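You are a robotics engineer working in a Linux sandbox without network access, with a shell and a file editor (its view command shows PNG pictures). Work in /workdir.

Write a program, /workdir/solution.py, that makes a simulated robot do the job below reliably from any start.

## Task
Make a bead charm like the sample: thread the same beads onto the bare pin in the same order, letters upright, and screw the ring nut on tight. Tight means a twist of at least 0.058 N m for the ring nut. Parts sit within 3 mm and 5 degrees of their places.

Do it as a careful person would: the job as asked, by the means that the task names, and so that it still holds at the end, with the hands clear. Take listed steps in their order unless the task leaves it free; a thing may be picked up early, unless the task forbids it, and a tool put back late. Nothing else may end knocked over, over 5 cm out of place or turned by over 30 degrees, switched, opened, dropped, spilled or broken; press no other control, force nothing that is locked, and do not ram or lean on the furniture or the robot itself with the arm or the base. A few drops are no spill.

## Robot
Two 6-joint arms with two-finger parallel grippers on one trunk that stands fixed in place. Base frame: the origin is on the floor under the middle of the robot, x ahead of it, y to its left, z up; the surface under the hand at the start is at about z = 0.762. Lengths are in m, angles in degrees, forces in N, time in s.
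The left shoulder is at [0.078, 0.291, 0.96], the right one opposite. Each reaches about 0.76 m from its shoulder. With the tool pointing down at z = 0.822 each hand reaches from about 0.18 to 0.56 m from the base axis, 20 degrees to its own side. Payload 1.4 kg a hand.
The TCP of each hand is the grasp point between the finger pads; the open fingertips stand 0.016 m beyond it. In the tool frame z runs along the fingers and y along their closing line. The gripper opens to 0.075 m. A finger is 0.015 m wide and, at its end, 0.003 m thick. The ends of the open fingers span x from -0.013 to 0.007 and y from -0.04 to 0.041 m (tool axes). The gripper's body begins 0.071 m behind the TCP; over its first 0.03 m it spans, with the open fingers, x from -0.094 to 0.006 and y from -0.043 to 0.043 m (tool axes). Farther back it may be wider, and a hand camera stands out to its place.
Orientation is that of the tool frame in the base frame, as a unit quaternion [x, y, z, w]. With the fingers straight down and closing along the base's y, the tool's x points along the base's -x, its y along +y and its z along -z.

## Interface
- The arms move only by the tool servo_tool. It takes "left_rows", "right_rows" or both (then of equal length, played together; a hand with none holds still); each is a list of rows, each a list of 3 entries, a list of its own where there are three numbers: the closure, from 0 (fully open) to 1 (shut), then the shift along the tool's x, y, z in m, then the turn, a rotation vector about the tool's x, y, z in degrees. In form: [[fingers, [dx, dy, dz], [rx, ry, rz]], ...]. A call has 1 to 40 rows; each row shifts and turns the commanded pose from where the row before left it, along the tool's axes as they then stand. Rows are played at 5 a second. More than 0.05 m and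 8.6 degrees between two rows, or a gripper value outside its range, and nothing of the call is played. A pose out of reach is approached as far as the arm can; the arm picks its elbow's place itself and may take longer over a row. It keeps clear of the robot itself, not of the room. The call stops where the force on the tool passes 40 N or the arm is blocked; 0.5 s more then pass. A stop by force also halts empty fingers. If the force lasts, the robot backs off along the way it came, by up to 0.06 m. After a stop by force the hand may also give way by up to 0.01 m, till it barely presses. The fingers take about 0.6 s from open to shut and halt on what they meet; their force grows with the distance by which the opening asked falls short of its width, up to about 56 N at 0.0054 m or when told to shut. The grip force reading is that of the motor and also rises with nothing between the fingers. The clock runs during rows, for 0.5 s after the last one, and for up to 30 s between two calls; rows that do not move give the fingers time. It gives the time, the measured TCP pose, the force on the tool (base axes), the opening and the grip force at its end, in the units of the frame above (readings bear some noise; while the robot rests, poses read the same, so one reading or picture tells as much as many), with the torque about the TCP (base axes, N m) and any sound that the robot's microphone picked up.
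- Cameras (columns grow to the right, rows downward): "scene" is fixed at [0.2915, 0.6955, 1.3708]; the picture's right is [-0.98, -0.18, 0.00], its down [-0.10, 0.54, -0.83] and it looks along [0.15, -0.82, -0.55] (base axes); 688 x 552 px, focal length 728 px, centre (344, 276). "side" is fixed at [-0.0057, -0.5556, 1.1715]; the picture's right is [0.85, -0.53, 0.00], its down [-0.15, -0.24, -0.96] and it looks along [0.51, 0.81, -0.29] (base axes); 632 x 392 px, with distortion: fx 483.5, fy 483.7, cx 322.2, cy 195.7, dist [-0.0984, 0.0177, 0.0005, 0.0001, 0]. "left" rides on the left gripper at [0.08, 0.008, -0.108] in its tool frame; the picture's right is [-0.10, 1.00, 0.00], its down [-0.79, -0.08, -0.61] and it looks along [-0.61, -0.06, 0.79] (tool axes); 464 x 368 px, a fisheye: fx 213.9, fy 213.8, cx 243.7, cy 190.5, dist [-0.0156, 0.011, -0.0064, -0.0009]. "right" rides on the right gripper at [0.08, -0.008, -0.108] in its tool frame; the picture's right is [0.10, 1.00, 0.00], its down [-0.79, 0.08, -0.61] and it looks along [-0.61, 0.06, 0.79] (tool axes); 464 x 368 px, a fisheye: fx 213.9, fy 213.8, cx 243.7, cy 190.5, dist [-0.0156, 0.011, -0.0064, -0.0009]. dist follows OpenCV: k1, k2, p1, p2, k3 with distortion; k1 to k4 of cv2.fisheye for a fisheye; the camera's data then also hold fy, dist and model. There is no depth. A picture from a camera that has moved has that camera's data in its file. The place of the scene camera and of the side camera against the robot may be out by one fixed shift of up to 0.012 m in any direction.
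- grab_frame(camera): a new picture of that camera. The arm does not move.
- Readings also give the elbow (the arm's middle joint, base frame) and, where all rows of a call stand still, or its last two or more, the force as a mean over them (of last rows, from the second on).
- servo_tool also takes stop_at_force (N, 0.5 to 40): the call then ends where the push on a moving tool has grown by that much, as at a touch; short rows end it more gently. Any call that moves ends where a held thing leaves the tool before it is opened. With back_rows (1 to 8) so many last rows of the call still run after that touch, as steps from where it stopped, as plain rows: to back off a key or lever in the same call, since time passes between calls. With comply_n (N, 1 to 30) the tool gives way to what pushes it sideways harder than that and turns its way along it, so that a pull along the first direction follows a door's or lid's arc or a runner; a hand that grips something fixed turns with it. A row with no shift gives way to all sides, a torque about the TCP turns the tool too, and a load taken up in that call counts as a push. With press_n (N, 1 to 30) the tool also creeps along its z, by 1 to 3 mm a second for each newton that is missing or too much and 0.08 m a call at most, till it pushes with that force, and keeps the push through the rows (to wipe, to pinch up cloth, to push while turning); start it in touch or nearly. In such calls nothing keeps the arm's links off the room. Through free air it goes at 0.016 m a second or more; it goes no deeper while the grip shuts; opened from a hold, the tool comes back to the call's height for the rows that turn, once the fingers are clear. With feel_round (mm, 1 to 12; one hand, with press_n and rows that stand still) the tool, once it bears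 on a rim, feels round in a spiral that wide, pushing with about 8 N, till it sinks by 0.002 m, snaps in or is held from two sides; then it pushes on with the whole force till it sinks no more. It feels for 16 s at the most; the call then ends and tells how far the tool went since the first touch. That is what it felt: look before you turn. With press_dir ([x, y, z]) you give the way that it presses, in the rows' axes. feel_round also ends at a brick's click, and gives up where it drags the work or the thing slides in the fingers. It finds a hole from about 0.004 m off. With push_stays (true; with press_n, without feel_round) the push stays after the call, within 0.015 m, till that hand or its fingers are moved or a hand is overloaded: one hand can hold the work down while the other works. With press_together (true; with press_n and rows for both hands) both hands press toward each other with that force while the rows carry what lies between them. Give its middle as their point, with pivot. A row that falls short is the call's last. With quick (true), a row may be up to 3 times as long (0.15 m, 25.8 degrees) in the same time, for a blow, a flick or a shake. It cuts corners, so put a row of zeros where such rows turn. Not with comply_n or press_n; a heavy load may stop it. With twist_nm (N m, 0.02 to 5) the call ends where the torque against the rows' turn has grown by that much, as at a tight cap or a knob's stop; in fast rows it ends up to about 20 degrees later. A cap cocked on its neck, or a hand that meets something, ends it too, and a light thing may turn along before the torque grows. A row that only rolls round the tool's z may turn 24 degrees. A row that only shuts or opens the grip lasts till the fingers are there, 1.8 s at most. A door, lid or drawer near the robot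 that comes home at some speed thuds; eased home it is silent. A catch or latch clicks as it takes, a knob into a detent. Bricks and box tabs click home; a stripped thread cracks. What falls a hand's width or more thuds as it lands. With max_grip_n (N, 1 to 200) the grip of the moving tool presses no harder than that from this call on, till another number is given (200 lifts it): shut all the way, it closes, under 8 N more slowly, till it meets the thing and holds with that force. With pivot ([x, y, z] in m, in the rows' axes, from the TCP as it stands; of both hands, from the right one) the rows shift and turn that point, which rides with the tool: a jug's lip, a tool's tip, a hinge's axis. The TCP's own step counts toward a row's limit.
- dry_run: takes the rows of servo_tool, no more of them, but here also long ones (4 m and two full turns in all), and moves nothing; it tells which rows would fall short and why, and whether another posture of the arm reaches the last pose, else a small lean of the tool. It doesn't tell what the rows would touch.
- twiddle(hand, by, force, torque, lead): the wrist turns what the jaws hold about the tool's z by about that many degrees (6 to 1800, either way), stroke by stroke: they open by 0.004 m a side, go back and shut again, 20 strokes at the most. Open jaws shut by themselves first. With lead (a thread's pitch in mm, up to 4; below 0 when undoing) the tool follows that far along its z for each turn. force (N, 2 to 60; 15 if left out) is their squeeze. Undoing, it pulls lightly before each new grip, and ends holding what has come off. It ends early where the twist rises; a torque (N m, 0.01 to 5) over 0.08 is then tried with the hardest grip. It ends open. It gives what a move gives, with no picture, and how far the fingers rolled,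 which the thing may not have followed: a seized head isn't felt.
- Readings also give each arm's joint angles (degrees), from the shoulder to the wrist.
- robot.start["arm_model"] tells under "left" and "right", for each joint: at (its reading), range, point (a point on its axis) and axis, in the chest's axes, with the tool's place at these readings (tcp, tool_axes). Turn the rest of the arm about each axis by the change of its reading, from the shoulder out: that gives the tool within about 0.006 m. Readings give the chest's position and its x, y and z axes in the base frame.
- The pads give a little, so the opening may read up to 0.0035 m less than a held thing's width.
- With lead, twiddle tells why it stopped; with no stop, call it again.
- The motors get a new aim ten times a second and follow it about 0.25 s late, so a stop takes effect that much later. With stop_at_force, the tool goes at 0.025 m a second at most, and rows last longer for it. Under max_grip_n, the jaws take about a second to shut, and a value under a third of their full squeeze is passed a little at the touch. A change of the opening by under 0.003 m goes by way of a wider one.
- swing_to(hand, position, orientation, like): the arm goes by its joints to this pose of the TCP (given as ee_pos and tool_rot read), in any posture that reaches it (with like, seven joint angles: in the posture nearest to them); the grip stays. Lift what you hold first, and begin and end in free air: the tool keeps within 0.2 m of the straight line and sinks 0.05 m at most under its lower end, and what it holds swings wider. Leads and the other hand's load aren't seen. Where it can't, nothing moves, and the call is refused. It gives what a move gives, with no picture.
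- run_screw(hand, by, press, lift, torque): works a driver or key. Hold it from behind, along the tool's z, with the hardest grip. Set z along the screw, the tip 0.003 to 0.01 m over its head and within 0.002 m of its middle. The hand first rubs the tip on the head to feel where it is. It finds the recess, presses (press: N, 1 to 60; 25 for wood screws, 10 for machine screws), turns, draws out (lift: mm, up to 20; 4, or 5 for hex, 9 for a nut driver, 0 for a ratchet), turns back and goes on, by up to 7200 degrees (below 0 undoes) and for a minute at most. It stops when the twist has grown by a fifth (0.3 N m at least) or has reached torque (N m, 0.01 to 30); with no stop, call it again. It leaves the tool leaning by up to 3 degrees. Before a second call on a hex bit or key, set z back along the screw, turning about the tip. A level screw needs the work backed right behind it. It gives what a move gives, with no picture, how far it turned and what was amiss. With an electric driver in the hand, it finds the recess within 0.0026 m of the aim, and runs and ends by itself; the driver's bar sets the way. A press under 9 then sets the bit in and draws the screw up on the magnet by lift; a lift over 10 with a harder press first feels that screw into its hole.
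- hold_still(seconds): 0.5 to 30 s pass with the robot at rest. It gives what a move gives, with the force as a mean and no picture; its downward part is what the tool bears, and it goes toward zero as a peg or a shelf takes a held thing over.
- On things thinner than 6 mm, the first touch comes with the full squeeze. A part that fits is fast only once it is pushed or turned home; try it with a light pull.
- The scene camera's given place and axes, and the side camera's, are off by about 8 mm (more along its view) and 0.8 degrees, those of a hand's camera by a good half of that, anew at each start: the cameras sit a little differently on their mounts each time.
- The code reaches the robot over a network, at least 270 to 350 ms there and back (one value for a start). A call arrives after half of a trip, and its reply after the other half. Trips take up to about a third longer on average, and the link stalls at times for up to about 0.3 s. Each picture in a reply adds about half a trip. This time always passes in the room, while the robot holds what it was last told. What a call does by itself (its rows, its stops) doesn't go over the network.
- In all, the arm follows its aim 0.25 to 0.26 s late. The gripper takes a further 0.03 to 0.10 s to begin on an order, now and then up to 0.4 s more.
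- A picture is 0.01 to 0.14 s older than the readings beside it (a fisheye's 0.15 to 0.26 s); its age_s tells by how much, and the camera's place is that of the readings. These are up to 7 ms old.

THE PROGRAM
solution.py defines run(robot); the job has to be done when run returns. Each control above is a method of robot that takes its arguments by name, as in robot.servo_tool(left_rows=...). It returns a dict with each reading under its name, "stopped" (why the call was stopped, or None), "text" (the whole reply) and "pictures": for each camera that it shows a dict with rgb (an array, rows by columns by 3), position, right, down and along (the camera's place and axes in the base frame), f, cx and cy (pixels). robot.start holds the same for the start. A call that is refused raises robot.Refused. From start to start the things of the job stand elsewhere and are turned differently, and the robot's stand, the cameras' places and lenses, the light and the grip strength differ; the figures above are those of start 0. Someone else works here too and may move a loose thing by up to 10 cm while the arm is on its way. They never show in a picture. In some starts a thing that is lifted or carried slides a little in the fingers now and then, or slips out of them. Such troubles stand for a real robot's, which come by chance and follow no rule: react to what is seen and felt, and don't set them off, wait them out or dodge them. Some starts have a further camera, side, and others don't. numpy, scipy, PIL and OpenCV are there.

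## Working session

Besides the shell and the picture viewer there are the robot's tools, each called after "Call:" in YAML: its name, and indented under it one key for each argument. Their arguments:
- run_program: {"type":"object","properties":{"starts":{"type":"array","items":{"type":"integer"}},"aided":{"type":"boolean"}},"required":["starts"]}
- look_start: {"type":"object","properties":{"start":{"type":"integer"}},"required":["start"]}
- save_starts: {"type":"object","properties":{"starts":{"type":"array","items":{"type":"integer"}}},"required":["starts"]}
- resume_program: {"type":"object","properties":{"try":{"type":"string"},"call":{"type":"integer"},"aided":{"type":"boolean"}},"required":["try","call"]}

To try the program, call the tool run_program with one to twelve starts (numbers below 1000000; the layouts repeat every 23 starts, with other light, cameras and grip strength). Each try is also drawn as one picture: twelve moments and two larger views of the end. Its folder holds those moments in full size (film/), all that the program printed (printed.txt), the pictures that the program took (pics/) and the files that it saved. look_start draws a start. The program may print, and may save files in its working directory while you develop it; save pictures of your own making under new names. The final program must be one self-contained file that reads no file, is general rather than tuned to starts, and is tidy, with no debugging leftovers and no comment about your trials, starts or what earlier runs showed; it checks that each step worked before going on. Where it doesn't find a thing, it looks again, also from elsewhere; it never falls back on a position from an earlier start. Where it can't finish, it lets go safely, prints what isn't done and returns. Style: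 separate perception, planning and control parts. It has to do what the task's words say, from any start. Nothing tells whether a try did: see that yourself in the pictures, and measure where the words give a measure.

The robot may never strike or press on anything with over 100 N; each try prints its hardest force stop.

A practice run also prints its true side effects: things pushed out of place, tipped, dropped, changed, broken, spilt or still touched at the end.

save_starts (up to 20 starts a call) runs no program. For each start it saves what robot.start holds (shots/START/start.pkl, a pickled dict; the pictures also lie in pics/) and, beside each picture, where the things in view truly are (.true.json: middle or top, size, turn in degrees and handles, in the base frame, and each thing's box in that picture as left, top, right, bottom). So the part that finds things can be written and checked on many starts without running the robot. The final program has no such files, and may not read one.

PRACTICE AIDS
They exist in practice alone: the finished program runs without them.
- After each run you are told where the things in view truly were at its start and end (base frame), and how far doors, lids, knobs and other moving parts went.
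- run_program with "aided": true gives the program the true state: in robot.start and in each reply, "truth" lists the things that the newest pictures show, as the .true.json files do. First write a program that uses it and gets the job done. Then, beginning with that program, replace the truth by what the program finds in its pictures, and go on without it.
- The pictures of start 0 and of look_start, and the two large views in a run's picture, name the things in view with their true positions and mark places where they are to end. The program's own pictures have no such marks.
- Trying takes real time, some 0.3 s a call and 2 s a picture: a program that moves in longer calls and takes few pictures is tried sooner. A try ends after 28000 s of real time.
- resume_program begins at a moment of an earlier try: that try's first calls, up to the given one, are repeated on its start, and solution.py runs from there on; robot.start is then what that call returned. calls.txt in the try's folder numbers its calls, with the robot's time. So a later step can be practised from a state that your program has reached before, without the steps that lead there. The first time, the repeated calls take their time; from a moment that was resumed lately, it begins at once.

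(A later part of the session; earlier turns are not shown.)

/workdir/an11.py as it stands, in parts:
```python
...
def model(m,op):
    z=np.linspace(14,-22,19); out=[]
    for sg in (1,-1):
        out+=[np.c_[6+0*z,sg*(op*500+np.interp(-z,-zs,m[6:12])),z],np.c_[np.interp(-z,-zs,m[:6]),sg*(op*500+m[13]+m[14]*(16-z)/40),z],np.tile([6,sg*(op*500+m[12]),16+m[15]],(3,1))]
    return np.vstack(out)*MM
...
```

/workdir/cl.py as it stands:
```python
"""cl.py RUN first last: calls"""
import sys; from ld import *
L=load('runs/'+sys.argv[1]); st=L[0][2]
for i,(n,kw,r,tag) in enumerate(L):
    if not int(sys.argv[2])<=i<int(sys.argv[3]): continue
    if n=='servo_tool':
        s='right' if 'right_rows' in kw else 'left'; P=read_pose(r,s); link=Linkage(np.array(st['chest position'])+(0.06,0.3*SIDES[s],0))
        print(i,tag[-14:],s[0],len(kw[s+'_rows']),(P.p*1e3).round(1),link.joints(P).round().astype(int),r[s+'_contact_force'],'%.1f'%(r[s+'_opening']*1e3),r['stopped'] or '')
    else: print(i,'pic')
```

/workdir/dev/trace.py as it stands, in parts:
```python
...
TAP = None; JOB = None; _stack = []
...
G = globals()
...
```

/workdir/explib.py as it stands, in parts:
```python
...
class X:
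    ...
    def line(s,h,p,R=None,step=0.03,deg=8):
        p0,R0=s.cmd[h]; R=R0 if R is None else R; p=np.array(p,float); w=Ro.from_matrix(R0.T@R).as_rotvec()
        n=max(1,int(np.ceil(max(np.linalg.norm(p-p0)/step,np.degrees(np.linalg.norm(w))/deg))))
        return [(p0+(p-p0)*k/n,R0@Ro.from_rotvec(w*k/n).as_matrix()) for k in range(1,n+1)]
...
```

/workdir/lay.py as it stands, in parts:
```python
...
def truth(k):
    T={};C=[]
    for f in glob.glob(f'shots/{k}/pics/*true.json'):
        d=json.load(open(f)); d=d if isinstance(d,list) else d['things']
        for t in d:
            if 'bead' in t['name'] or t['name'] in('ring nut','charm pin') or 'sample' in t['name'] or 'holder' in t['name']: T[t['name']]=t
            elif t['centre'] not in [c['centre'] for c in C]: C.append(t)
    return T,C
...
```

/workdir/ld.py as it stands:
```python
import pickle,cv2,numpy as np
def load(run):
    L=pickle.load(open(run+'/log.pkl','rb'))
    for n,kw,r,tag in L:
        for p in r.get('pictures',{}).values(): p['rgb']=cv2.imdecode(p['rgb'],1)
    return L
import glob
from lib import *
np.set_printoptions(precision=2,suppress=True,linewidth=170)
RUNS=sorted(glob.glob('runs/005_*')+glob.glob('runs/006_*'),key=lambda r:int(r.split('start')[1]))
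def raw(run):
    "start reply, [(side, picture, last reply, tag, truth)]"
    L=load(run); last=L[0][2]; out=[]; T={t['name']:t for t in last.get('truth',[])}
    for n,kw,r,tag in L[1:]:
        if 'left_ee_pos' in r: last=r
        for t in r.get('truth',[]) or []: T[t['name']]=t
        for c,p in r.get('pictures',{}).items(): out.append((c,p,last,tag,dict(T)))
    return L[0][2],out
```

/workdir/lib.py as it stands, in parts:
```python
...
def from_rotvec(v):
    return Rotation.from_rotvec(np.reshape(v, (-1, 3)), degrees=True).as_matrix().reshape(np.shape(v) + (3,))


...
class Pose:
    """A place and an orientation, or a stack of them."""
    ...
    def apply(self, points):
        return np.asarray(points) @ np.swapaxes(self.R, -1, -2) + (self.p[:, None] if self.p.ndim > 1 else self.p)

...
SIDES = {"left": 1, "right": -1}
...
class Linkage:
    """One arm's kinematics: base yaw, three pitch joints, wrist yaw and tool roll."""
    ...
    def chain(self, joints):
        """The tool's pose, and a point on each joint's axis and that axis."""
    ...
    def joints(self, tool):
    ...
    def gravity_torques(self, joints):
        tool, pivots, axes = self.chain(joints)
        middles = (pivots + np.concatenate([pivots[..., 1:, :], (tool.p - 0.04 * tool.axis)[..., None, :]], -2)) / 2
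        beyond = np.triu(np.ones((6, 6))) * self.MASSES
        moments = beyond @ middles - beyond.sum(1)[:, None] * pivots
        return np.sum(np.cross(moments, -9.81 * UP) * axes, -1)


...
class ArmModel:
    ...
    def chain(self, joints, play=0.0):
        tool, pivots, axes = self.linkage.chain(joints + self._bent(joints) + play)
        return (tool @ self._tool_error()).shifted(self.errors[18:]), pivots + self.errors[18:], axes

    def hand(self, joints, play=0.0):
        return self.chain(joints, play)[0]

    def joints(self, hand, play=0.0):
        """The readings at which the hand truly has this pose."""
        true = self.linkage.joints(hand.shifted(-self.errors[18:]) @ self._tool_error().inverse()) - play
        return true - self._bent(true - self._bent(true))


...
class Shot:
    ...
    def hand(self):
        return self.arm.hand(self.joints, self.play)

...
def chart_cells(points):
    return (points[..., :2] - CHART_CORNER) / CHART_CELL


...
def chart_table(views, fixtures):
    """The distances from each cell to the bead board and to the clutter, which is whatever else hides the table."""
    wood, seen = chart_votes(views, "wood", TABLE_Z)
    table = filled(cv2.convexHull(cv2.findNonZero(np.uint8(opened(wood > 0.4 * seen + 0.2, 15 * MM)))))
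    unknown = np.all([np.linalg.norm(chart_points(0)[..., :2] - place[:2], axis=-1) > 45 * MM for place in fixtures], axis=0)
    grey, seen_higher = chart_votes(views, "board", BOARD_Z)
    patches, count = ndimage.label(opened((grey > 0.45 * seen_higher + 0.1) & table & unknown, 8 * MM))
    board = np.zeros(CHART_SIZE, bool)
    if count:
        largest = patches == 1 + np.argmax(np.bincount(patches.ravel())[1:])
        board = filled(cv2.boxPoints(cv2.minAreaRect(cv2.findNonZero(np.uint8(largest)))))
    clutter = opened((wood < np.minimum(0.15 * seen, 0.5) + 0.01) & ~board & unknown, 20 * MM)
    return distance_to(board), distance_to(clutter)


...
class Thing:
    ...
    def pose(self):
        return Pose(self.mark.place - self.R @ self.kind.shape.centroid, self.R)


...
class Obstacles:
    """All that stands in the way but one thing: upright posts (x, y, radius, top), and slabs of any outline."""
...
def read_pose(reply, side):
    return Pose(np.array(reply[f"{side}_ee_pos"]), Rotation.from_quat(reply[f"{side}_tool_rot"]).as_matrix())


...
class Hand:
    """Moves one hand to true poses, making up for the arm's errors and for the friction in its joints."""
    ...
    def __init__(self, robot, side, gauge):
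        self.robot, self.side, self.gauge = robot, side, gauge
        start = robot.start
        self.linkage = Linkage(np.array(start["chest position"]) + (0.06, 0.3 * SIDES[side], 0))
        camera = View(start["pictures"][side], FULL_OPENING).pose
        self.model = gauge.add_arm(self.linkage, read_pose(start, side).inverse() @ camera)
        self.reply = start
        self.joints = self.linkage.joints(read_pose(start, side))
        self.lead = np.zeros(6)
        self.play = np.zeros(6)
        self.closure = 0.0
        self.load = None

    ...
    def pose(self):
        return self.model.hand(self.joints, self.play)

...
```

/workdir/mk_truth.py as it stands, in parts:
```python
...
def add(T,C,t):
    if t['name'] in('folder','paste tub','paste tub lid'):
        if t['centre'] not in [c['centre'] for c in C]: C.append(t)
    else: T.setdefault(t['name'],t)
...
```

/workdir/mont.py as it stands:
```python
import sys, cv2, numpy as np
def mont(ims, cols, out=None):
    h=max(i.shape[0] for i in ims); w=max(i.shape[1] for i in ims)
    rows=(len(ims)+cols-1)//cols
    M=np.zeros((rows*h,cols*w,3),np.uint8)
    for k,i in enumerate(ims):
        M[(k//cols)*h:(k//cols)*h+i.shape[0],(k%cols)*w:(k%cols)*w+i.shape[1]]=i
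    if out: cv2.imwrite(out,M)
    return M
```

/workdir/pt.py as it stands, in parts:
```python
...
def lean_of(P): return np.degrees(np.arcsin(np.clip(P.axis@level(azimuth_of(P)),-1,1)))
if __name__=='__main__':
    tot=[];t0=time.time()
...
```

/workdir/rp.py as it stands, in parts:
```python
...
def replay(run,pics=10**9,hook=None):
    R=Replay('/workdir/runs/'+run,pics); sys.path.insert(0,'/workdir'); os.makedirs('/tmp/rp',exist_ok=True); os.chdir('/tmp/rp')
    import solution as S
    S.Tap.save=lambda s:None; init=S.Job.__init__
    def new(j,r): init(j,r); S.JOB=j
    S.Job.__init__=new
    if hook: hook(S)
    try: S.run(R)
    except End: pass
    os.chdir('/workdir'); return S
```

```bash
cd /workdir; ls -l --time-style=full-iso solution.py runs/021_start10/{notes.txt,film.png,solution.py} runs/021_start2/{notes.txt,film.png,solution.py} | awk '{print $7,$9}'; ls runs/021_start10/pics | wc -l; ls -l --time-style=full-iso runs/021_start10/pics | awk 'NR==2||NR==50{print $7,$9}'; grep "^==" runs/021_start10/notes.txt | cut -c1-60; grep -A62 "== white" runs/021_start10/notes.txt | grep -v -E "hover|aim|depth" | cut -c1-150
```

```text
00:00:00.000000000 runs/021_start10/film.png
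06:09:58.049301754 runs/021_start10/notes.txt
05:26:30.910303755 runs/021_start10/solution.py
00:00:00.000000000 runs/021_start2/film.png
06:13:44.325301754 runs/021_start2/notes.txt
05:26:31.526051678 runs/021_start2/solution.py
05:21:29.645301754 solution.py
374
00:00:00.000000000 000_left.json
00:00:00.000000000 060_right.json
== black disc bead t 40.80 cpu 45
== teal barrel bead t 135.70 cpu 52
== green letter bead t 182.30 cpu 59
== yellow letter bead t 313.80 cpu 70
== orange letter bead t 362.90 cpu 78
== pink letter bead t 416.60 cpu 86
== white disc bead t 501.10 cpu 92
== purple round bead t 783.40 cpu 130
== ring nut t 838.80 cpu 136
== white disc bead t 501.10 cpu 92
 plan L az -50 lean 35r10 eff 35 cost 3.9 at 305.9,203.6,770.2 err 11.9,-6.4,2.2 y-0 t0 / y-57 t0 B 0.84
 plan L az -40 lean 30 eff 30 cost 11.4 at 305.8,202.8,768.0 err 11.8,-7.2,0.0 y-60 t0 / y-57 t0 B 0.90
  follow True err 11.9,-7.2,0.1 y-60 t0 B 0.92
  follow True err 12.0,-7.2,0.1 y-60 t0 B 0.89
!! pick Setback stopped in row 4 (left hand): the held thing left the tool; the commanded pose is now the measured one
 > recover
 plan L az 41 lean 35 eff 35 cost 6.0 at 420.9,165.6,771.8 err 151.9,-68.4,3.8 y151 t0 / y-176 t0 B 0.42
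 gone
 > look_at
 plan L az 60 lean 35 eff 35 cost 0.5 at 277.8,230.4,769.8 err 8.8,-3.6,1.8 y-0 t0 / y-176 t0 B 0.53
 plan L az 60 lean 35 eff 35 cost 0.6 at 277.2,231.0,768.0 err 8.2,-3.0,0.0 y0 t0 / y-176 t0 B 0.86
  follow True err 8.2,-3.2,0.0 y0 t0 B 0.83
  follow True err 8.4,-3.2,0.0 y0 t0 B 0.70
!! check_load Setback the white disc bead isn't held as it should be
 > recover
 > look_at
 plan R az 88 lean 40 eff 40 cost 0.4 at 285.0,218.3,773.7 err 8.0,-4.7,-0.3 y58 t0 / y-161 t74 B 0.65
 plan R az 85 lean 40 eff 40 cost 0.6 at 285.9,219.1,771.7 err 8.9,-3.9,-2.3 y-145 t0 / y-161 t74 B 0.75
  follow True err 9.8,-3.8,-1.9 y-145 t0 B 0.43
  follow True err 10.4,-4.6,0.3 y-145 t0 B 0.45
!! check_load Setback the white disc bead isn't held as it should be
 > recover
 > look_at
 plan R az 130 lean 40 eff 40 cost 1.5 at 275.5,218.0,767.8 err 8.5,-5.0,-0.2 y0 t0 / y-22 t180 B 0.65
 plan R az 130 lean 40 eff 40 cost 1.5 at 277.2,218.2,767.9 err 10.2,-4.8,-0.1 y0 t0 / y-22 t180 B 0.83
  follow True err 10.4,-4.8,-0.1 y0 t0 B 0.83
  follow True err 10.5,-4.8,-0.1 y0 t0 B 0.73
  held 0.1,-0.1,0.2 turn 0 t0 / y-22 t180 B 0.72 cost 247.0,237.0 ang 3 op 24.70
  stack 0.40 true z 931.00 y-121 t180
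 > jog
  stack -0.50 true z 902.00 y-113 t180
  stack 0.66 true z 902.00 y-113 t180
== purple round bead t 783.40 cpu 130
 plan L az -30 lean 35 eff 35 cost 0.0 at 504.2,63.7,776.2 err 3.2,-6.3,-0.8 y0 t0 / y152 t0 B 0.88
 plan L az -30 lean 35 eff 35 cost 0.0 at 504.2,63.7,777.5 err 3.2,-6.3,0.5 y0 t180 / y152 t0 B 0.91
  follow True err 3.1,-6.3,0.4 y0 t180 B 0.94
  follow True err 3.4,-6.1,0.4 y0 t180 B 0.95
  held -0.0,-0.1,-0.0 turn 0 t0 / y152 t1 B 0.90 cost 113.0,112.0 ang 1 op 19.80
  stack -0.07 true z 917.00 y142 t0
  stack 0.70 true z 917.00 y142 t0
```

```bash
cd /workdir; for r in runs/006_*; do echo -n "$(stat -c %y $r/solution.py | cut -c12-19)-$(stat -c %y $r/log.pkl | cut -c12-19) "; done; echo; free -m | head -2; grep -n "" runs/021_start10/calls.txt | sed -n '600,618p' | cut -c1-110; python - <<'E'
from ld import *
L=load('runs/021_start10'); import collections
T=collections.Counter(); N=collections.Counter(); t=0
for n,kw,r,tag in L[1:]:
    if 't' in r: k=tag.split('/')[-1]+':'+n[0]; T[k]+=r['t']-t; N[k]+=1; t=r['t']
print([(k,N[k],round(v)) for k,v in T.most_common()])
print([i for i,l in enumerate(L) if 'recover' in l[3] and 'recover' not in L[i-1][3]])
E
```

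```text
23:49:14-23:51:56 23:50:37-23:53:11 23:49:52-23:52:24 23:49:13-23:52:02 23:49:59-23:52:56 23:50:37-23:53:10 23:49:14-23:52:08 23:49:55-23:52:44 23:50:38-23:53:08 23:50:40-23:53:27 23:49:16-23:52:08 23:49:56-23:52:39 
               total        used        free      shared  buff/cache   available
Mem:            3984         247        3835          13          50        3736
600:600 890.6 s servo_tool
601:601 891.7 s servo_tool
602:602 892.8 s servo_tool
603:603 893.9 s servo_tool
604:604 895.4 s servo_tool
605:605 895.7 s grab_frame
606:606 897.6 s servo_tool
607:607 897.9 s grab_frame
608:608 899.9 s servo_tool
609:609 901.0 s servo_tool
610:610 902.1 s servo_tool
611:611 903.1 s servo_tool
612:612 904.2 s servo_tool
613:613 905.3 s servo_tool
614:614 906.4 s servo_tool
615:615 907.8 s servo_tool
616:616 908.1 s grab_frame
617:617 915.0 s servo_tool
618:618 916.9 s servo_tool
[('tighten:s', 69, 342), ('pick:s', 146, 271), ('thread:s', 175, 259), ('approach:s', 20, 124), ('face_ring:s', 16, 87), ('hover:s', 38, 82), ('drop_bead:s', 32, 64), ('look_at:s', 13, 52), ('sweep:s', 14, 41), ('jog:s', 10, 15), ('recover:s', 6, 10), ('start_nut:s', 2, 9), (':s', 1, 4)]
[367, 400, 432]
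```

```bash
cd /workdir; python cl.py 021_start10 352 370 | cut -c1-150; python cl.py 021_start10 391 402 | cut -c1-150; python - <<'E'
from ld import *
from mont import mont
L=load('runs/021_start10'); ims=[]
for i in list(range(345,372))+list(range(380,402))+list(range(415,433)):
    for c,p in L[i][2].get('pictures',{}).items():
        if 'look_at' in L[i][3]: continue
        im=cv2.resize(p['rgb'][::-1,::-1,::-1][70:270,100:340],None,fx=1.3,fy=1.3); cv2.putText(im,'%d %s'%(i,c),(2,12),0,.4,(0,255,0)); ims.append(im)
mont(ims,5,'v/a.png')
E
```

```text
352 pic
353 pick l 5 [292.3 216.7 773.8] [-18   6 155  -6   9  23] [-3.6, 1.5, 12.2] 39.1 
354 pick l 1 [293.2 217.5 774. ] [-18   6 155  -6   9  23] [-10.3, 1.0, 16.1] 39.2 
355 pick l 1 [293.3 217.4 772.8] [-18   7 155  -6   9  24] [-13.1, 3.3, 23.9] 38.8 
356 pic
357 pick l 1 [294.7 217.3 773.1] [-18   7 154  -6   9  23] [-10.9, 3.5, 23.5] 38.8 
358 pick l 1 [294.7 217.2 772. ] [-17   7 154  -6   9  23] [-12.2, 1.0, 25.2] 38.8 
359 pick l 1 [295.8 216.9 772.5] [-17   7 154  -6   9  23] [-9.7, 2.2, 25.9] 38.8 
360 pick l 1 [295.5 217.1 771.6] [-17   7 154  -6   9  23] [-10.3, 2.1, 26.9] 38.8 
361 pick l 1 [298.  216.2 773.5] [-18   7 154  -6   9  23] [-5.0, 1.5, 18.0] 38.8 
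362 pick l 1 [298.4 216.2 773.1] [-17   7 155  -7   9  23] [-2.3, 0.1, 18.7] 38.8 
363 pick l 1 [298.9 216.  772.7] [-17   7 156  -9   9  23] [-5.1, 1.7, 21.0] 39.0 
364 pick l 6 [303.2 219.2 772.3] [-17   7 156 -11   7  24] [-4.7, 1.4, 13.7] 22.7 
365 pic
366 pick l 5 [285.9 224.7 783.9] [-17   2 154   0   8  24] [-1.3, 0.9, 0.4] 2.7 stopped in row 4 (left hand): the held thing left the tool; the comman
367 recover l 4 [285.6 224.6 783.8] [-17   2 155   0   8  24] [1.1, -0.4, 1.9] 40.0 
368 recover l 4 [283.1 224.8 822.2] [-18  -7 150  14   8  24] [0.1, 1.2, -5.1] 40.0 
369 pick/approach l 16 [407.3 175.5 829.1] [-30  26 111  34 -35 -63] [-0.8, 0.0, 2.5] 40.0 
391 pic
392 pick l 1 [266.9 238.7 783.6] [-35  17 139  35 -38 -91] [-6.7, 1.7, 8.3] 39.6 
393 pick l 1 [267.1 238.4 784.2] [-35  18 138  36 -38 -90] [-8.3, 1.7, 10.4] 39.4 
394 pick l 1 [267.7 237.9 784.7] [-35  19 137  37 -38 -90] [-5.5, -0.6, 9.7] 39.4 
395 pick l 1 [267.9 237.7 784.9] [-35  19 137  38 -38 -90] [-7.6, 1.4, 11.2] 39.3 
396 pick l 1 [268.2 237.5 785.2] [-35  20 136  39 -38 -90] [-8.9, 1.8, 12.1] 39.2 
397 pick l 1 [268.7 237.4 786.2] [-35  21 135  40 -38 -90] [-9.1, 2.7, 15.5] 39.2 
398 pick l 1 [269.2 237.  786.7] [-35  21 134  41 -38 -90] [-9.4, 2.3, 14.7] 38.9 
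399 pick l 6 [280.1 230.8 783.3] [-35  22 134  38 -39 -90] [-5.4, 1.3, 10.5] 11.9 
400 recover l 4 [270.4 236.8 786.5] [-35  22 134  41 -38 -90] [-8.4, 0.5, 16.1] 38.9 
401 recover l 4 [299.4 218.6 815.3] [-35  14 132  40 -38 -91] [1.0, -1.2, -3.0] 39.6 
```

View /workdir/v/a.png

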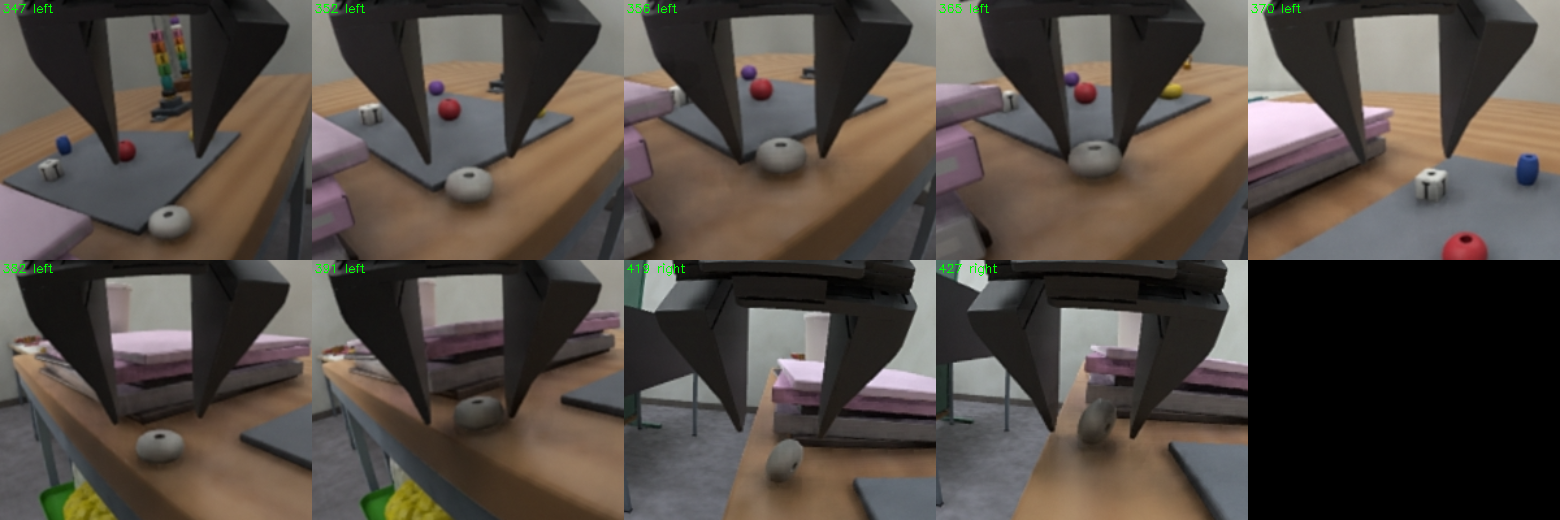

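```bash
cd /workdir; cat > ch.py <<'E'
"""chart of a run against the truth"""
from rp import *
from mont import mont
import pickle
TR=pickle.load(open('/workdir/truth.pkl','rb')); ims=[]
for run in sys.argv[1:]:
    S=replay(run,12); sc=S.JOB.scene; T,C=TR[int(run.split('start')[1])%23]
    L=load('/workdir/runs/'+run); C=list({tuple(t['centre']):t for l in L for t in l[2].get('truth',[]) or [] if t['name'] in('folder','paste tub')}.values())
    src=np.array([T[str(t.kind)]['centre'] for t in sc.things if t.belief>.5])[:,:2]; dst=np.array([t.pose.p for t in sc.things if t.belief>.5])[:,:2]
    A,_=cv2.estimateAffinePartial2D(np.float32(src*1e3),np.float32(dst*1e3)); ob=S.Obstacles(sc)
    im=np.full(S.CHART_SIZE+(3,),255,np.uint8); im[sc.clutter<0]=(220,220,220); im[ob.slabs[1][0]<0]=(255,200,200); im[(ob.slabs[1][0]<-.008)]=(255,160,160); im[sc.board<0]=(180,255,180)
    im=cv2.resize(im,None,fx=2,fy=2,interpolation=cv2.INTER_NEAREST)
    for c in C+[T['bead board']]:
        B=(cv2.boxPoints((c['centre'][:2],c['size'][:2],c['yaw']))*1e3@A[:,:2].T+A[:,2])/1e3
        cv2.polylines(im,[np.int32(S.chart_cells(B)*2+1)],True,(0,0,255))
    ims.append(np.ascontiguousarray(np.rot90(im[300:880,40:520].transpose(1,0,2),2)))
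mont(ims,3,'v/a.png')
E
python ch.py 021_start10 021_start2 019_start1 2>&1 | tail -3
```

```text
(no output)
```

View /workdir/v/a.png

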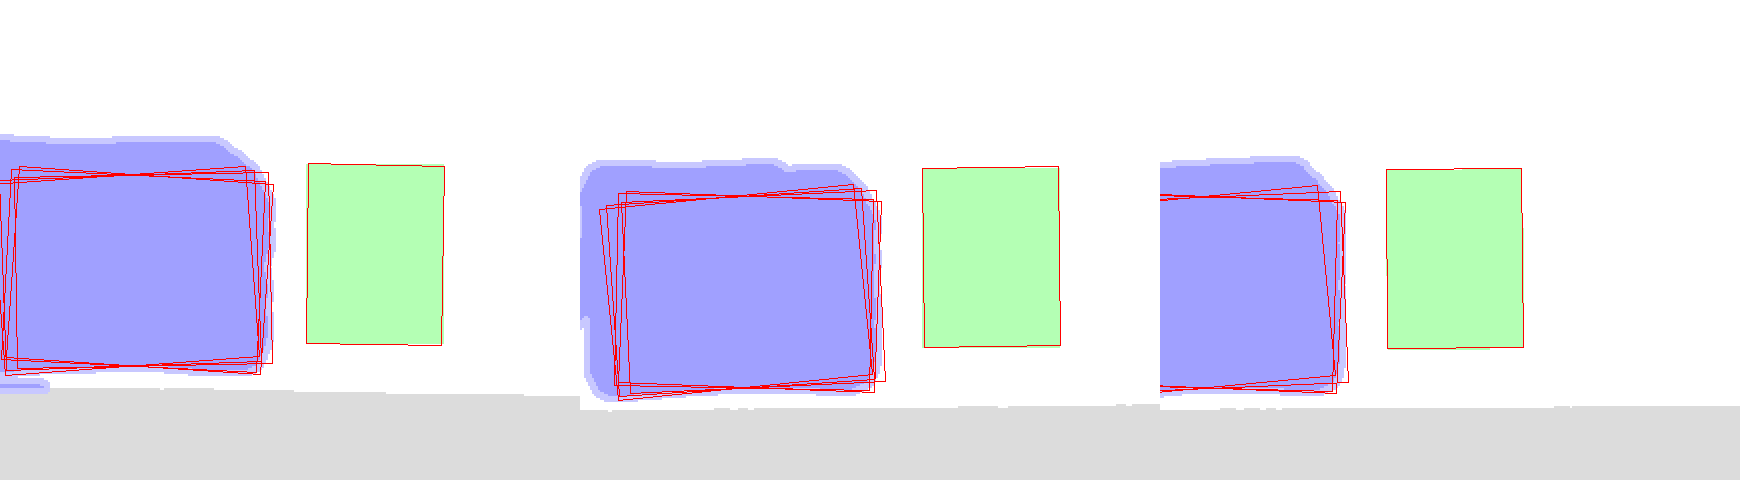

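```bash
cd /workdir; python cl.py 021_start10 381 392 | cut -c1-150; python - <<'E'
from ld import *
from mont import mont
L=load('runs/021_start10'); ims=[]
for i in (383,384,385,386,387,388,389,390,392,398): print(i,L[i][2].get('left_torque'),end=' ')
for i in (382,391):
    for c,p in L[i][2].get('pictures',{}).items(): ims.append(cv2.resize(p['rgb'][::-1,::-1,::-1],None,fx=1.3,fy=1.3))
mont(ims,2,'v/a.png')
E
```

```text
381 pick l 1 [267.3 237.4 800.8] [-35  10 142  35 -38 -92] [0.8, -1.3, -3.6] 39.9 
382 pic
383 pick l 5 [264.4 239.8 781.9] [-35  14 144  30 -38 -92] [-1.0, -0.8, 1.4] 39.9 
384 pick l 1 [264.5 240.  781.2] [-35  14 144  30 -38 -92] [-2.4, -1.0, 1.6] 39.8 
385 pick l 1 [264.7 239.7 781.5] [-35  15 143  31 -38 -92] [-4.1, 1.6, 2.9] 39.8 
386 pick l 1 [265.1 239.5 781.8] [-35  15 142  32 -38 -92] [-5.5, 1.1, 5.6] 39.7 
387 pick l 1 [265.5 239.3 782.3] [-35  16 142  32 -38 -91] [-3.7, -0.9, 5.5] 39.7 
388 pick l 1 [265.6 239.3 782.3] [-35  16 141  33 -38 -91] [-5.1, 1.0, 5.3] 39.7 
389 pick l 1 [265.8 239.1 782.7] [-35  16 141  33 -38 -91] [-6.3, 1.5, 4.9] 39.6 
390 pick l 1 [266.4 239.  783.1] [-35  17 140  34 -38 -91] [-7.2, 2.0, 6.3] 39.6 
391 pic
383 [0.01, 0.11, 0.01] 384 [-0.08, -0.09, 0.02] 385 [-0.1, -0.14, -0.01] 386 [-0.15, -0.26, 0.02] 387 [-0.01, -0.12, -0.06] 388 [-0.07, -0.21, -0.03] 389 [-0.15, -0.23, -0.01] 390 [-0.13, -0.21, 0.02] 392 [-0.12, -0.28, -0.04] 398 [-0.29, -0.29, 0.06] 
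```

View /workdir/v/a.png

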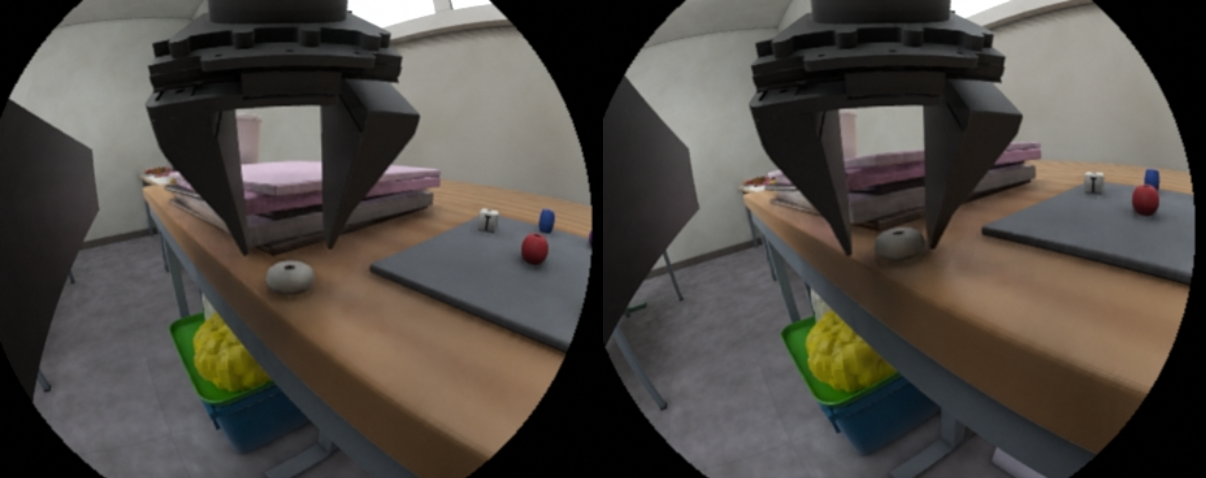

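```bash
cd /workdir; cat > t5.py <<'E'
from rp import *
import pickle
out=[]
def hook(S):
    note=S.Hand._note; nud=S.Hand.nudge; cur=[]
    def n2(h,reply,cmd):
        note(h,reply,cmd); h.strain=cmd-h.joints-h.lead
        if cur: rec(h)
    def rec(h):
        c=cur[0]; c['tot']=c['tot']+h.strain; P=h.pose.apply(c['point'])
        c['seq'].append(np.r_[(c['target']-P)*1e3,(h.model.hand(h.joints+c['tot'],h.play).apply(c['point'])-P)*1e3,h.reply[h.side+'_contact_force'][2]])
    def nudge(h,point,target,across,along,tries=7):
        cur.append(dict(point=point,target=target,tot=0,seq=[],tag=S.TAP.tag,i=len(S.TAP.log),tol=(across,along))); rec(h); r=nud(h,point,target,across,along,tries); c=cur.pop(); c['ok']=r; out.append(c); return r
    S.Hand._note=n2; S.Hand.nudge=nudge
S=replay(sys.argv[1],hook=hook); pickle.dump(out,open('/tmp/nud%s.pkl'%sys.argv[1],'wb'))
E
export OMP_NUM_THREADS=1 OPENBLAS_NUM_THREADS=1; python t5.py 021_start10 > /dev/null & python t5.py 021_start2 >/dev/null; wait; python - <<'E'
import pickle,numpy as np
for r in('021_start10','021_start2'):
    O=pickle.load(open('/tmp/nud%s.pkl'%r,'rb'))
    for tag in('pick','thread','tighten'):
        o=[c for c in O if c['tag']==tag]; print(r,tag,len(o),'tries',np.bincount([len(c['seq'])-1 for c in o]),'fail',sum(not c['ok'] for c in o),'min strain z',np.percentile([min(s[5] for s in c['seq']) for c in o],[0,10,25,50]).round(1))
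    for c in O:
        s=np.array(c['seq'])
        if c['tag']=='pick' and (s[:,5].min()<-2.5 or not c['ok']): print(' ',c['i'],'%.0f'%(c['target'][2]*1e3),'ez',s[:,2].round(1),'strain',s[:,5].round(1),'F',s[:,6].round().astype(int))
E
```

```text
021_start10 pick 36 tries [7 7 6 4 4 1 1 6] fail 4 min strain z [-10.8  -7.3  -3.3  -0.5]
021_start10 thread 25 tries [ 0  2  1  3  1  3  3 12] fail 12 min strain z [-2.6 -1.6 -0.8  1.2]
021_start10 tighten 14 tries [0 9 2 2 0 0 0 1] fail 1 min strain z [-6.2 -3.5 -2.   0.6]
  108 801 ez [-1.] strain [-4.] F [1]
  110 781 ez [3.  2.5 1.2 2.3 2.3 2.1 2.4 1.1] strain [-0.   1.2  2.9  5.6  7.9 10.3 10.2 10.6] F [ 3  2  0 -1 -1 -2 -1 -2]
  118 781 ez [ 0.8 -2.8 -2.6 -0.1] strain [ 0.4  0.4 -0.7 -2.8] F [-2  0  1  0]
  354 781 ez [-2.1 -2.3 -1. ] strain [-2.8 -5.6 -7.1] F [12 16 24]
  357 781 ez [-1.8 -2.1 -1.  -1.5 -0.6 -2.6 -2.4 -2.2] strain [-1.4 -2.2 -2.7 -3.4 -4.9 -6.4 -6.9 -8.9] F [24 24 25 26 27 18 19 21]
  384 780 ez [-0.7  0.  -0.1 -0.3 -0.6 -0.5 -0.7 -1. ] strain [-1.5 -2.1 -2.2 -2.5 -2.9 -3.7 -4.6 -5.7] F [1 2 3 6 6 5 5 6]
  392 780 ez [-0.6 -0.9 -1.3 -1.6 -1.7 -1.8 -2.5 -2.8] strain [ -1.1  -1.8  -2.4  -3.4  -5.5  -7.2  -8.5 -10.8] F [ 6  8 10 10 11 12 16 15]
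  412 801 ez [ 0.6 -0.7  5.1  4.6  3.5 -0.6 -0.8 -0.1] strain [-2.5 -3.  -0.6  3.8  6.4  6.5  6.5  7.5] F [ 2 -1  0 -1 -2 -2 -3  1]
  421 781 ez [-6.9 -0.9  2.6  2.2  1.9 -1.2  1.4] strain [-5.1 -5.2 -5.2 -5.2 -4.9 -4.9 -4.9] F [ 1  1  2  0  2 -2 -1]
  452 780 ez [-8.5 -3.1  0.6] strain [-4.7 -7.5 -7.6] F [1 2 0]
  531 807 ez [-5.2 -0.9  4.6  4.5 -1. ] strain [-6.3 -7.7 -6.3 -3.6 -3.3] F [ 3  1  0 -2 -1]
  537 787 ez [-2.2  4.   2.3 -2.3 -1.4  2.1  2.   0.2] strain [-6.1 -3.4 -2.3 -1.5 -1.2 -0.6  1.6  2.3] F [ 1  2  1 -3 -2 -2 -2 -2]
021_start2 pick 30 tries [5 9 7 3 2 1 0 3] fail 3 min strain z [-11.9  -7.   -1.6  -0.2]
021_start2 thread 34 tries [ 0  0  1  6  3  5  3 16] fail 13 min strain z [-7.1 -2.7 -0.3  2.2]
021_start2 tighten 17 tries [ 1 12  2  1  0  0  1] fail 0 min strain z [-6.2 -1.8 -0.9  0.3]
  124 804 ez [ 3.   3.9  4.5  4.2  0.8 -5.5 -4.4 -1.7] strain [-1.4 -1.1  3.3  7.9  9.9 10.   6.2  2.9] F [ 1 -1  0 -2 -2 -1  0  1]
  145 781 ez [-3.5  0.3  0.6] strain [-4.2 -5.1 -5.1] F [2 2 1]
  153 802 ez [-2.4  2.7  4.5  4.1  1.4] strain [-4.5 -2.8 -0.   3.4  4.7] F [ 2 -2 -2 -1 -2]
  159 782 ez [-8.3  1.1] strain [-10.5 -10.5] F [2 2]
  331 800 ez [ 1.3  7.7  3.5 -0.1] strain [-2.6  1.3  5.   5.1] F [ 1 -1 -2 -1]
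  336 780 ez [-6.5  1.7  1.4] strain [-6.9 -6.9 -5.4] F [ 1  2 -1]
  339 780 ez [ 1.9  1.7  2.1 -1.7  2.  -1.8 -1.5  0.6] strain [1.4 1.4 3.5 3.6 3.6 3.6 2.9 2.9] F [-1 -1 -1 -2 -1 -1  0  0]
  464 779 ez [-9.9 -0.2] strain [-7.6 -7.6] F [0 1]
  535 801 ez [ 0.8  3.3  3.   5.1  4.3  1.6 -1.9  2.3] strain [-1.  -1.   1.9  6.4 11.2 11.3 11.4 11.3] F [ 3  2 -1 -2 -3 -2 -2  1]
  544 781 ez [-8.5  1.6  2.1  0.7] strain [-11.9 -11.8 -11.8 -11.2] F [ 2  2  0 -2]
```

```bash
cd /workdir; cat > fr.py <<'E'
from ld import *
import pickle,sys
def data(run):
    L=pickle.load(open('runs/'+run+'/log.pkl','rb')); st=L[0][2]; out={s:[] for s in SIDES}
    link={s:Linkage(np.array(st['chest position'])+(0.06,0.3*SIDES[s],0)) for s in SIDES}
    cmd={s:read_pose(st,s) for s in SIDES}; q0={s:link[s].joints(cmd[s]) for s in SIDES}; c0=dict(q0)
    for i,(n,kw,r,tag) in enumerate(L):
        if n!='servo_tool': continue
        s='right' if 'right_rows' in kw else 'left'
        for f,d,w in kw[s+'_rows']: cmd[s]=cmd[s]@Pose(np.array(d),from_rotvec(w))
        P=read_pose(r,s); q=link[s].joints(P)
        if r['stopped']: cmd[s]=P
        c=link[s].joints(cmd[s]); T,piv,ax=link[s].chain(q)
        tau=np.cross(ax,T.p-piv)@np.array(r[s+'_contact_force'])+ax@np.array(r[s+'_torque'])
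        out[s].append(dict(i=i,q=q,lead=c-q,dq=q-q0[s],dc=c-c0[s],g=link[s].gravity_torques(q),tau=tau,rows=len(kw[s+'_rows']),tag=tag,stop=r['stopped'],t=r['t'],F=r[s+'_contact_force'])); q0[s]=q; c0[s]=c
    return out
if __name__=='__main__':
    import matplotlib; matplotlib.use('Agg'); import matplotlib.pyplot as plt
    fig,A=plt.subplots(4,4,figsize=(17,10))
    for row,(run,s) in enumerate(product(sys.argv[1:],SIDES)):
        D=data(run)[s]; G={k:np.array([d[k] for d in D]) for k in('lead','dq','g','tau','rows')}
        for j in range(4):
            col=np.where(G['dq'][:,j]>.08,'r',np.where(G['dq'][:,j]<-.08,'b','0.7')); A[row,j].scatter(G['g'][:,j] if j else np.arange(len(D)),G['lead'][:,j],c=col,s=np.where(G['rows']>1,16,5)); A[row,j].set_title(f'{run} {s} j{j+1}',fontsize=8); A[row,j].grid()
    plt.tight_layout(); plt.savefig('v/a.png',dpi=90)
E
python fr.py 021_start10 021_start2
```

```text
Traceback (most recent call last):
  File "/workdir/fr.py", line 18, in <module>
    import matplotlib; matplotlib.use('Agg'); import matplotlib.pyplot as plt
    ^^^^^^^^^^^^^^^^^
ModuleNotFoundError: No module named 'matplotlib'
```

View /workdir/v/a.png

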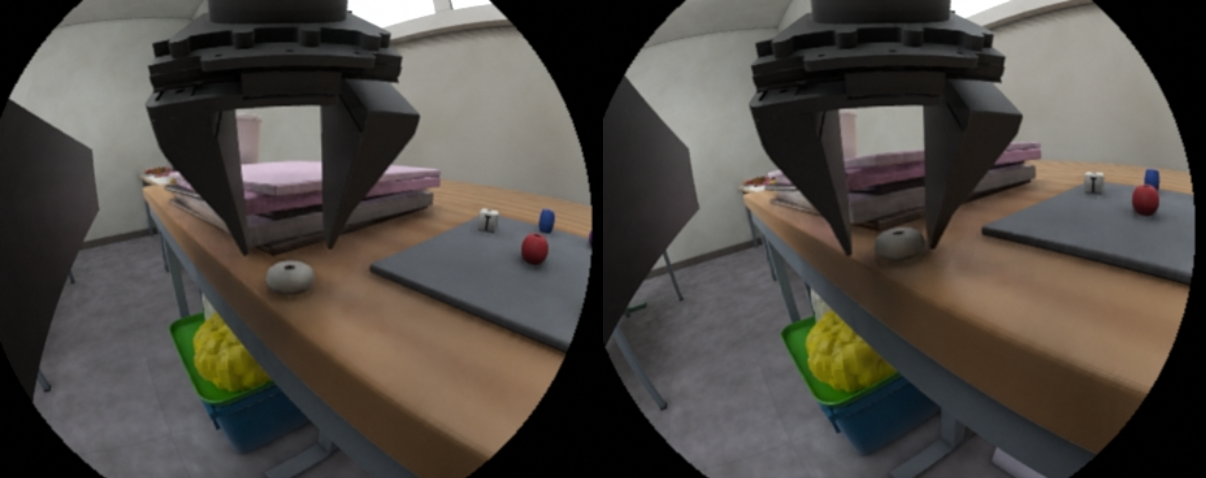

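```bash
cd /workdir; cat > plot.py <<'E'
import cv2,numpy as np
def scat(x,y,c=None,s=None,title='',W=400,H=230,yr=None):
    im=np.full((H,W,3),255,np.uint8); x0,x1=np.min(x),np.max(x)+1e-9; y0,y1=yr or np.percentile(y,[.5,99.5])
    X=lambda v:int(30+(v-x0)/(x1-x0)*(W-40)); Y=lambda v:int(H-15-(np.clip(v,y0,y1)-y0)/(y1-y0+1e-9)*(H-30))
    stp=10**np.floor(np.log10((y1-y0)/2+1e-9)); stp*=1 if (y1-y0)/stp<9 else 2 if (y1-y0)/stp<14 else 5
    for g in np.arange(np.ceil(y0/stp),y1/stp)*stp: cv2.line(im,(28,Y(g)),(W,Y(g)),(220,220,220)); cv2.putText(im,'%.3g'%(g+0),(0,Y(g)+3),0,.33,(0,0,0))
    for i in range(len(x)): cv2.circle(im,(X(x[i]),Y(y[i])),int(s[i]) if s is not None else 1,{'r':(0,0,230),'b':(230,0,0),'g':(0,160,0),'k':(160,160,160)}[c[i] if c is not None else 'b'],-1)
    cv2.putText(im,'%s  x %.1f..%.1f'%(title,x0,x1),(30,10),0,.36,(0,0,0)); return im
E
python - <<'E'
from fr import *
from plot import scat
from mont import mont
ims=[]
for run,s in product(('021_start10','021_start2'),SIDES):
    D=data(run)[s]; G={k:np.array([d[k] for d in D]) for k in('lead','dq','g','tau','rows')}
    for j in range(4):
        col=np.where(G['dq'][:,j]>.08,'r',np.where(G['dq'][:,j]<-.08,'b','k')); ims.append(scat(np.arange(len(D)),G['lead'][:,j],col,np.where(G['rows']>1,2,1),f'{run} {s} j{j+1}'))
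mont(ims,4,'v/a.png')
E
```

```text
(no output)
```

View /workdir/v/a.png

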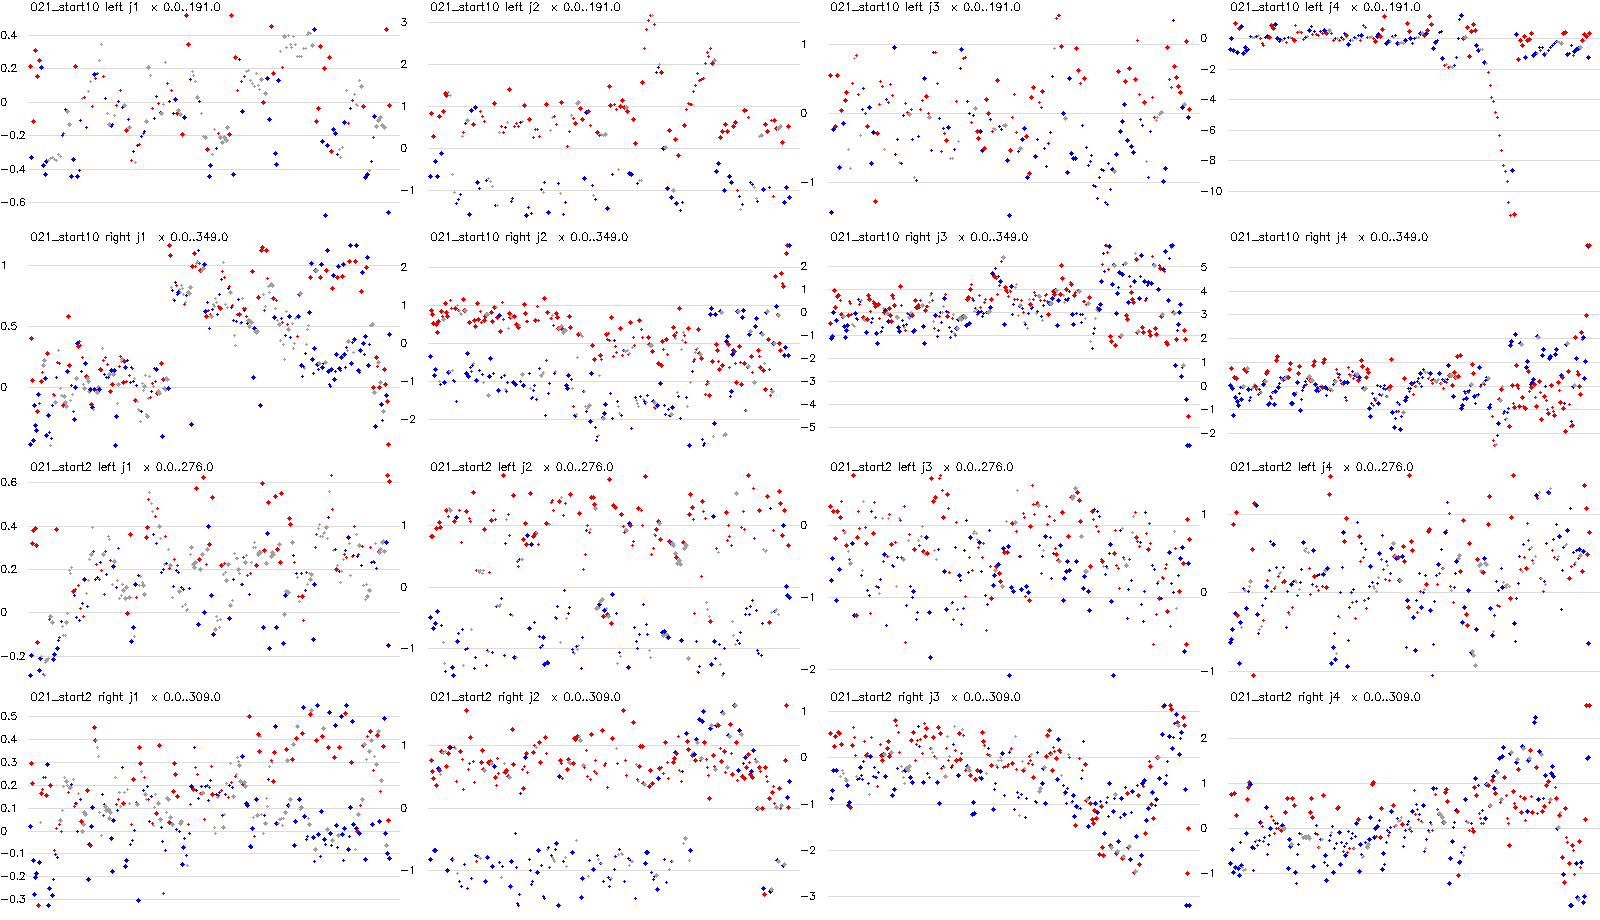

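```bash
cd /workdir; grep -A22 "== green" runs/021_start2/notes.txt | cut -c1-140; grep -A40 "== white" runs/021_start2/notes.txt | grep -E "stack|jog|depth"; python - <<'E'
from ld import *
from mont import mont
L=load('runs/021_start2'); ims=[]
idx=[i for i,l in enumerate(L) if l[0]=='grab_frame']
a=[i for i in idx if 95<i<165 and 'thread' not in L[i][3] and 'drop' not in L[i][3]][:10]
j=[i for i,l in enumerate(L) if 'jog' in l[3]][-1]; b=[i for i in idx if j-24<i<j+4][-5:]
for i in a+b:
    for c,p in L[i][2].get('pictures',{}).items():
        im=cv2.resize(p['rgb'][::-1,::-1,::-1][90:290,100:340],None,fx=1.3,fy=1.3); cv2.putText(im,'%d %s %s'%(i,c,L[i][3]),(2,12),0,.4,(0,255,0)); ims.append(im)
mont(ims,5,'v/a.png')
E
```

```text
== green letter bead t 189.50 cpu 64
 plan R az -26 lean 10r-10* eff 10 cost 38.9 at 500.6,-98.6,772.9 err -4.4,5.4,1.9 y24 t0 / y-145 t0 B 0.65
 plan R az -22 lean 10r-10* eff 10 cost 35.0 at 500.7,-98.2,771.0 err -4.3,5.8,-0.0 y38 t0 / y-145 t0 B 0.92
  follow False err -34.3,13.9,-0.0 y38 t0 B -0.04
!! pick Setback the green letter bead is no longer between the fingers
 > recover
 plan R az -22 lean 10r-10* eff 10 cost 44.8 at 500.7,-98.1,771.0 err -34.3,13.9,-0.0 y38 t0 / y-146 t0 B 0.92
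 gone
 plan R az 47 lean 30 eff 30 cost 15.2 at 529.7,-105.5,771.0 err -5.3,6.5,0.0 y37 t0 / y-146 t0 B 0.46
 plan R az 46 lean 30 eff 30 cost 15.5 at 530.7,-106.7,770.9 err -4.3,5.3,-0.1 y36 t0 / y-146 t0 B 0.89
  follow True err -4.2,5.4,-0.1 y34 t0 B 0.28
  follow False err -4.4,5.5,-0.0 y34 t0 B 0.05
!! pick Setback the green letter bead is no longer between the fingers
 > recover
 plan L az -56 lean 45r-10 eff 45 cost 22.6 at 530.6,-106.5,771.0 err -4.4,5.5,-0.0 y34 t0 / y-146 t0 B 0.89
  ROUTE 1 11.4,8.0,265.1
 plan L az -55 lean 45r-10 eff 45 cost 22.7 at 530.6,-106.1,771.0 err -4.4,5.9,-0.0 y35 t0 / y-146 t0 B 0.94
  follow True err -4.4,6.0,-0.0 y35 t0 B 0.94
  follow True err -4.4,5.9,-0.0 y35 t0 B 0.81
  held -1.6,-0.4,-1.5 turn 0 t10 / y-146 t10 B 0.57 cost 166.0,169.0 ang 2 op 17.70
  held -0.2,0.2,-0.1 turn 0 t10 / y-145 t11 B 0.91 cost 114.0,115.0,112.0,183.0,149.0,182.0,217.0,220.0 ang 1 op 17.70
  hover -5 20 True clar 0.84 err -1.0,0.1,-0.6 y-96 t2
  hover -75 20 True clar 1.05 err -0.5,-0.2,1.6 y-165 t0
   depth -1.19 true 0.00 off 2.0,-0.9 pin y-90 t0
   depth -2.62 true 0.00 off 3.5,-1.0 pin y-90 t1
   depth 5.82 true 7.00 off -0.6,0.8 pin y-90 t0
   depth 9.89 true 11.00 off -1.4,0.1 pin y-90 t0
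  stack 0.45 true z 902.00 y-149 t0
 > jog
  stack 0.43 true z 902.00 y-149 t0
 > jog
  stack 0.42 true z 902.00 y-149 t0
 > jog
  stack 0.44 true z 902.00 y-149 t0
 > jog
  stack 0.78 true z 902.00 y-149 t0
   depth -3.79 true -2.50 off 0.6,-0.8 pin y-90 t0
   depth -1.85 true 0.50 off 3.6,0.4 pin y-90 t1
```

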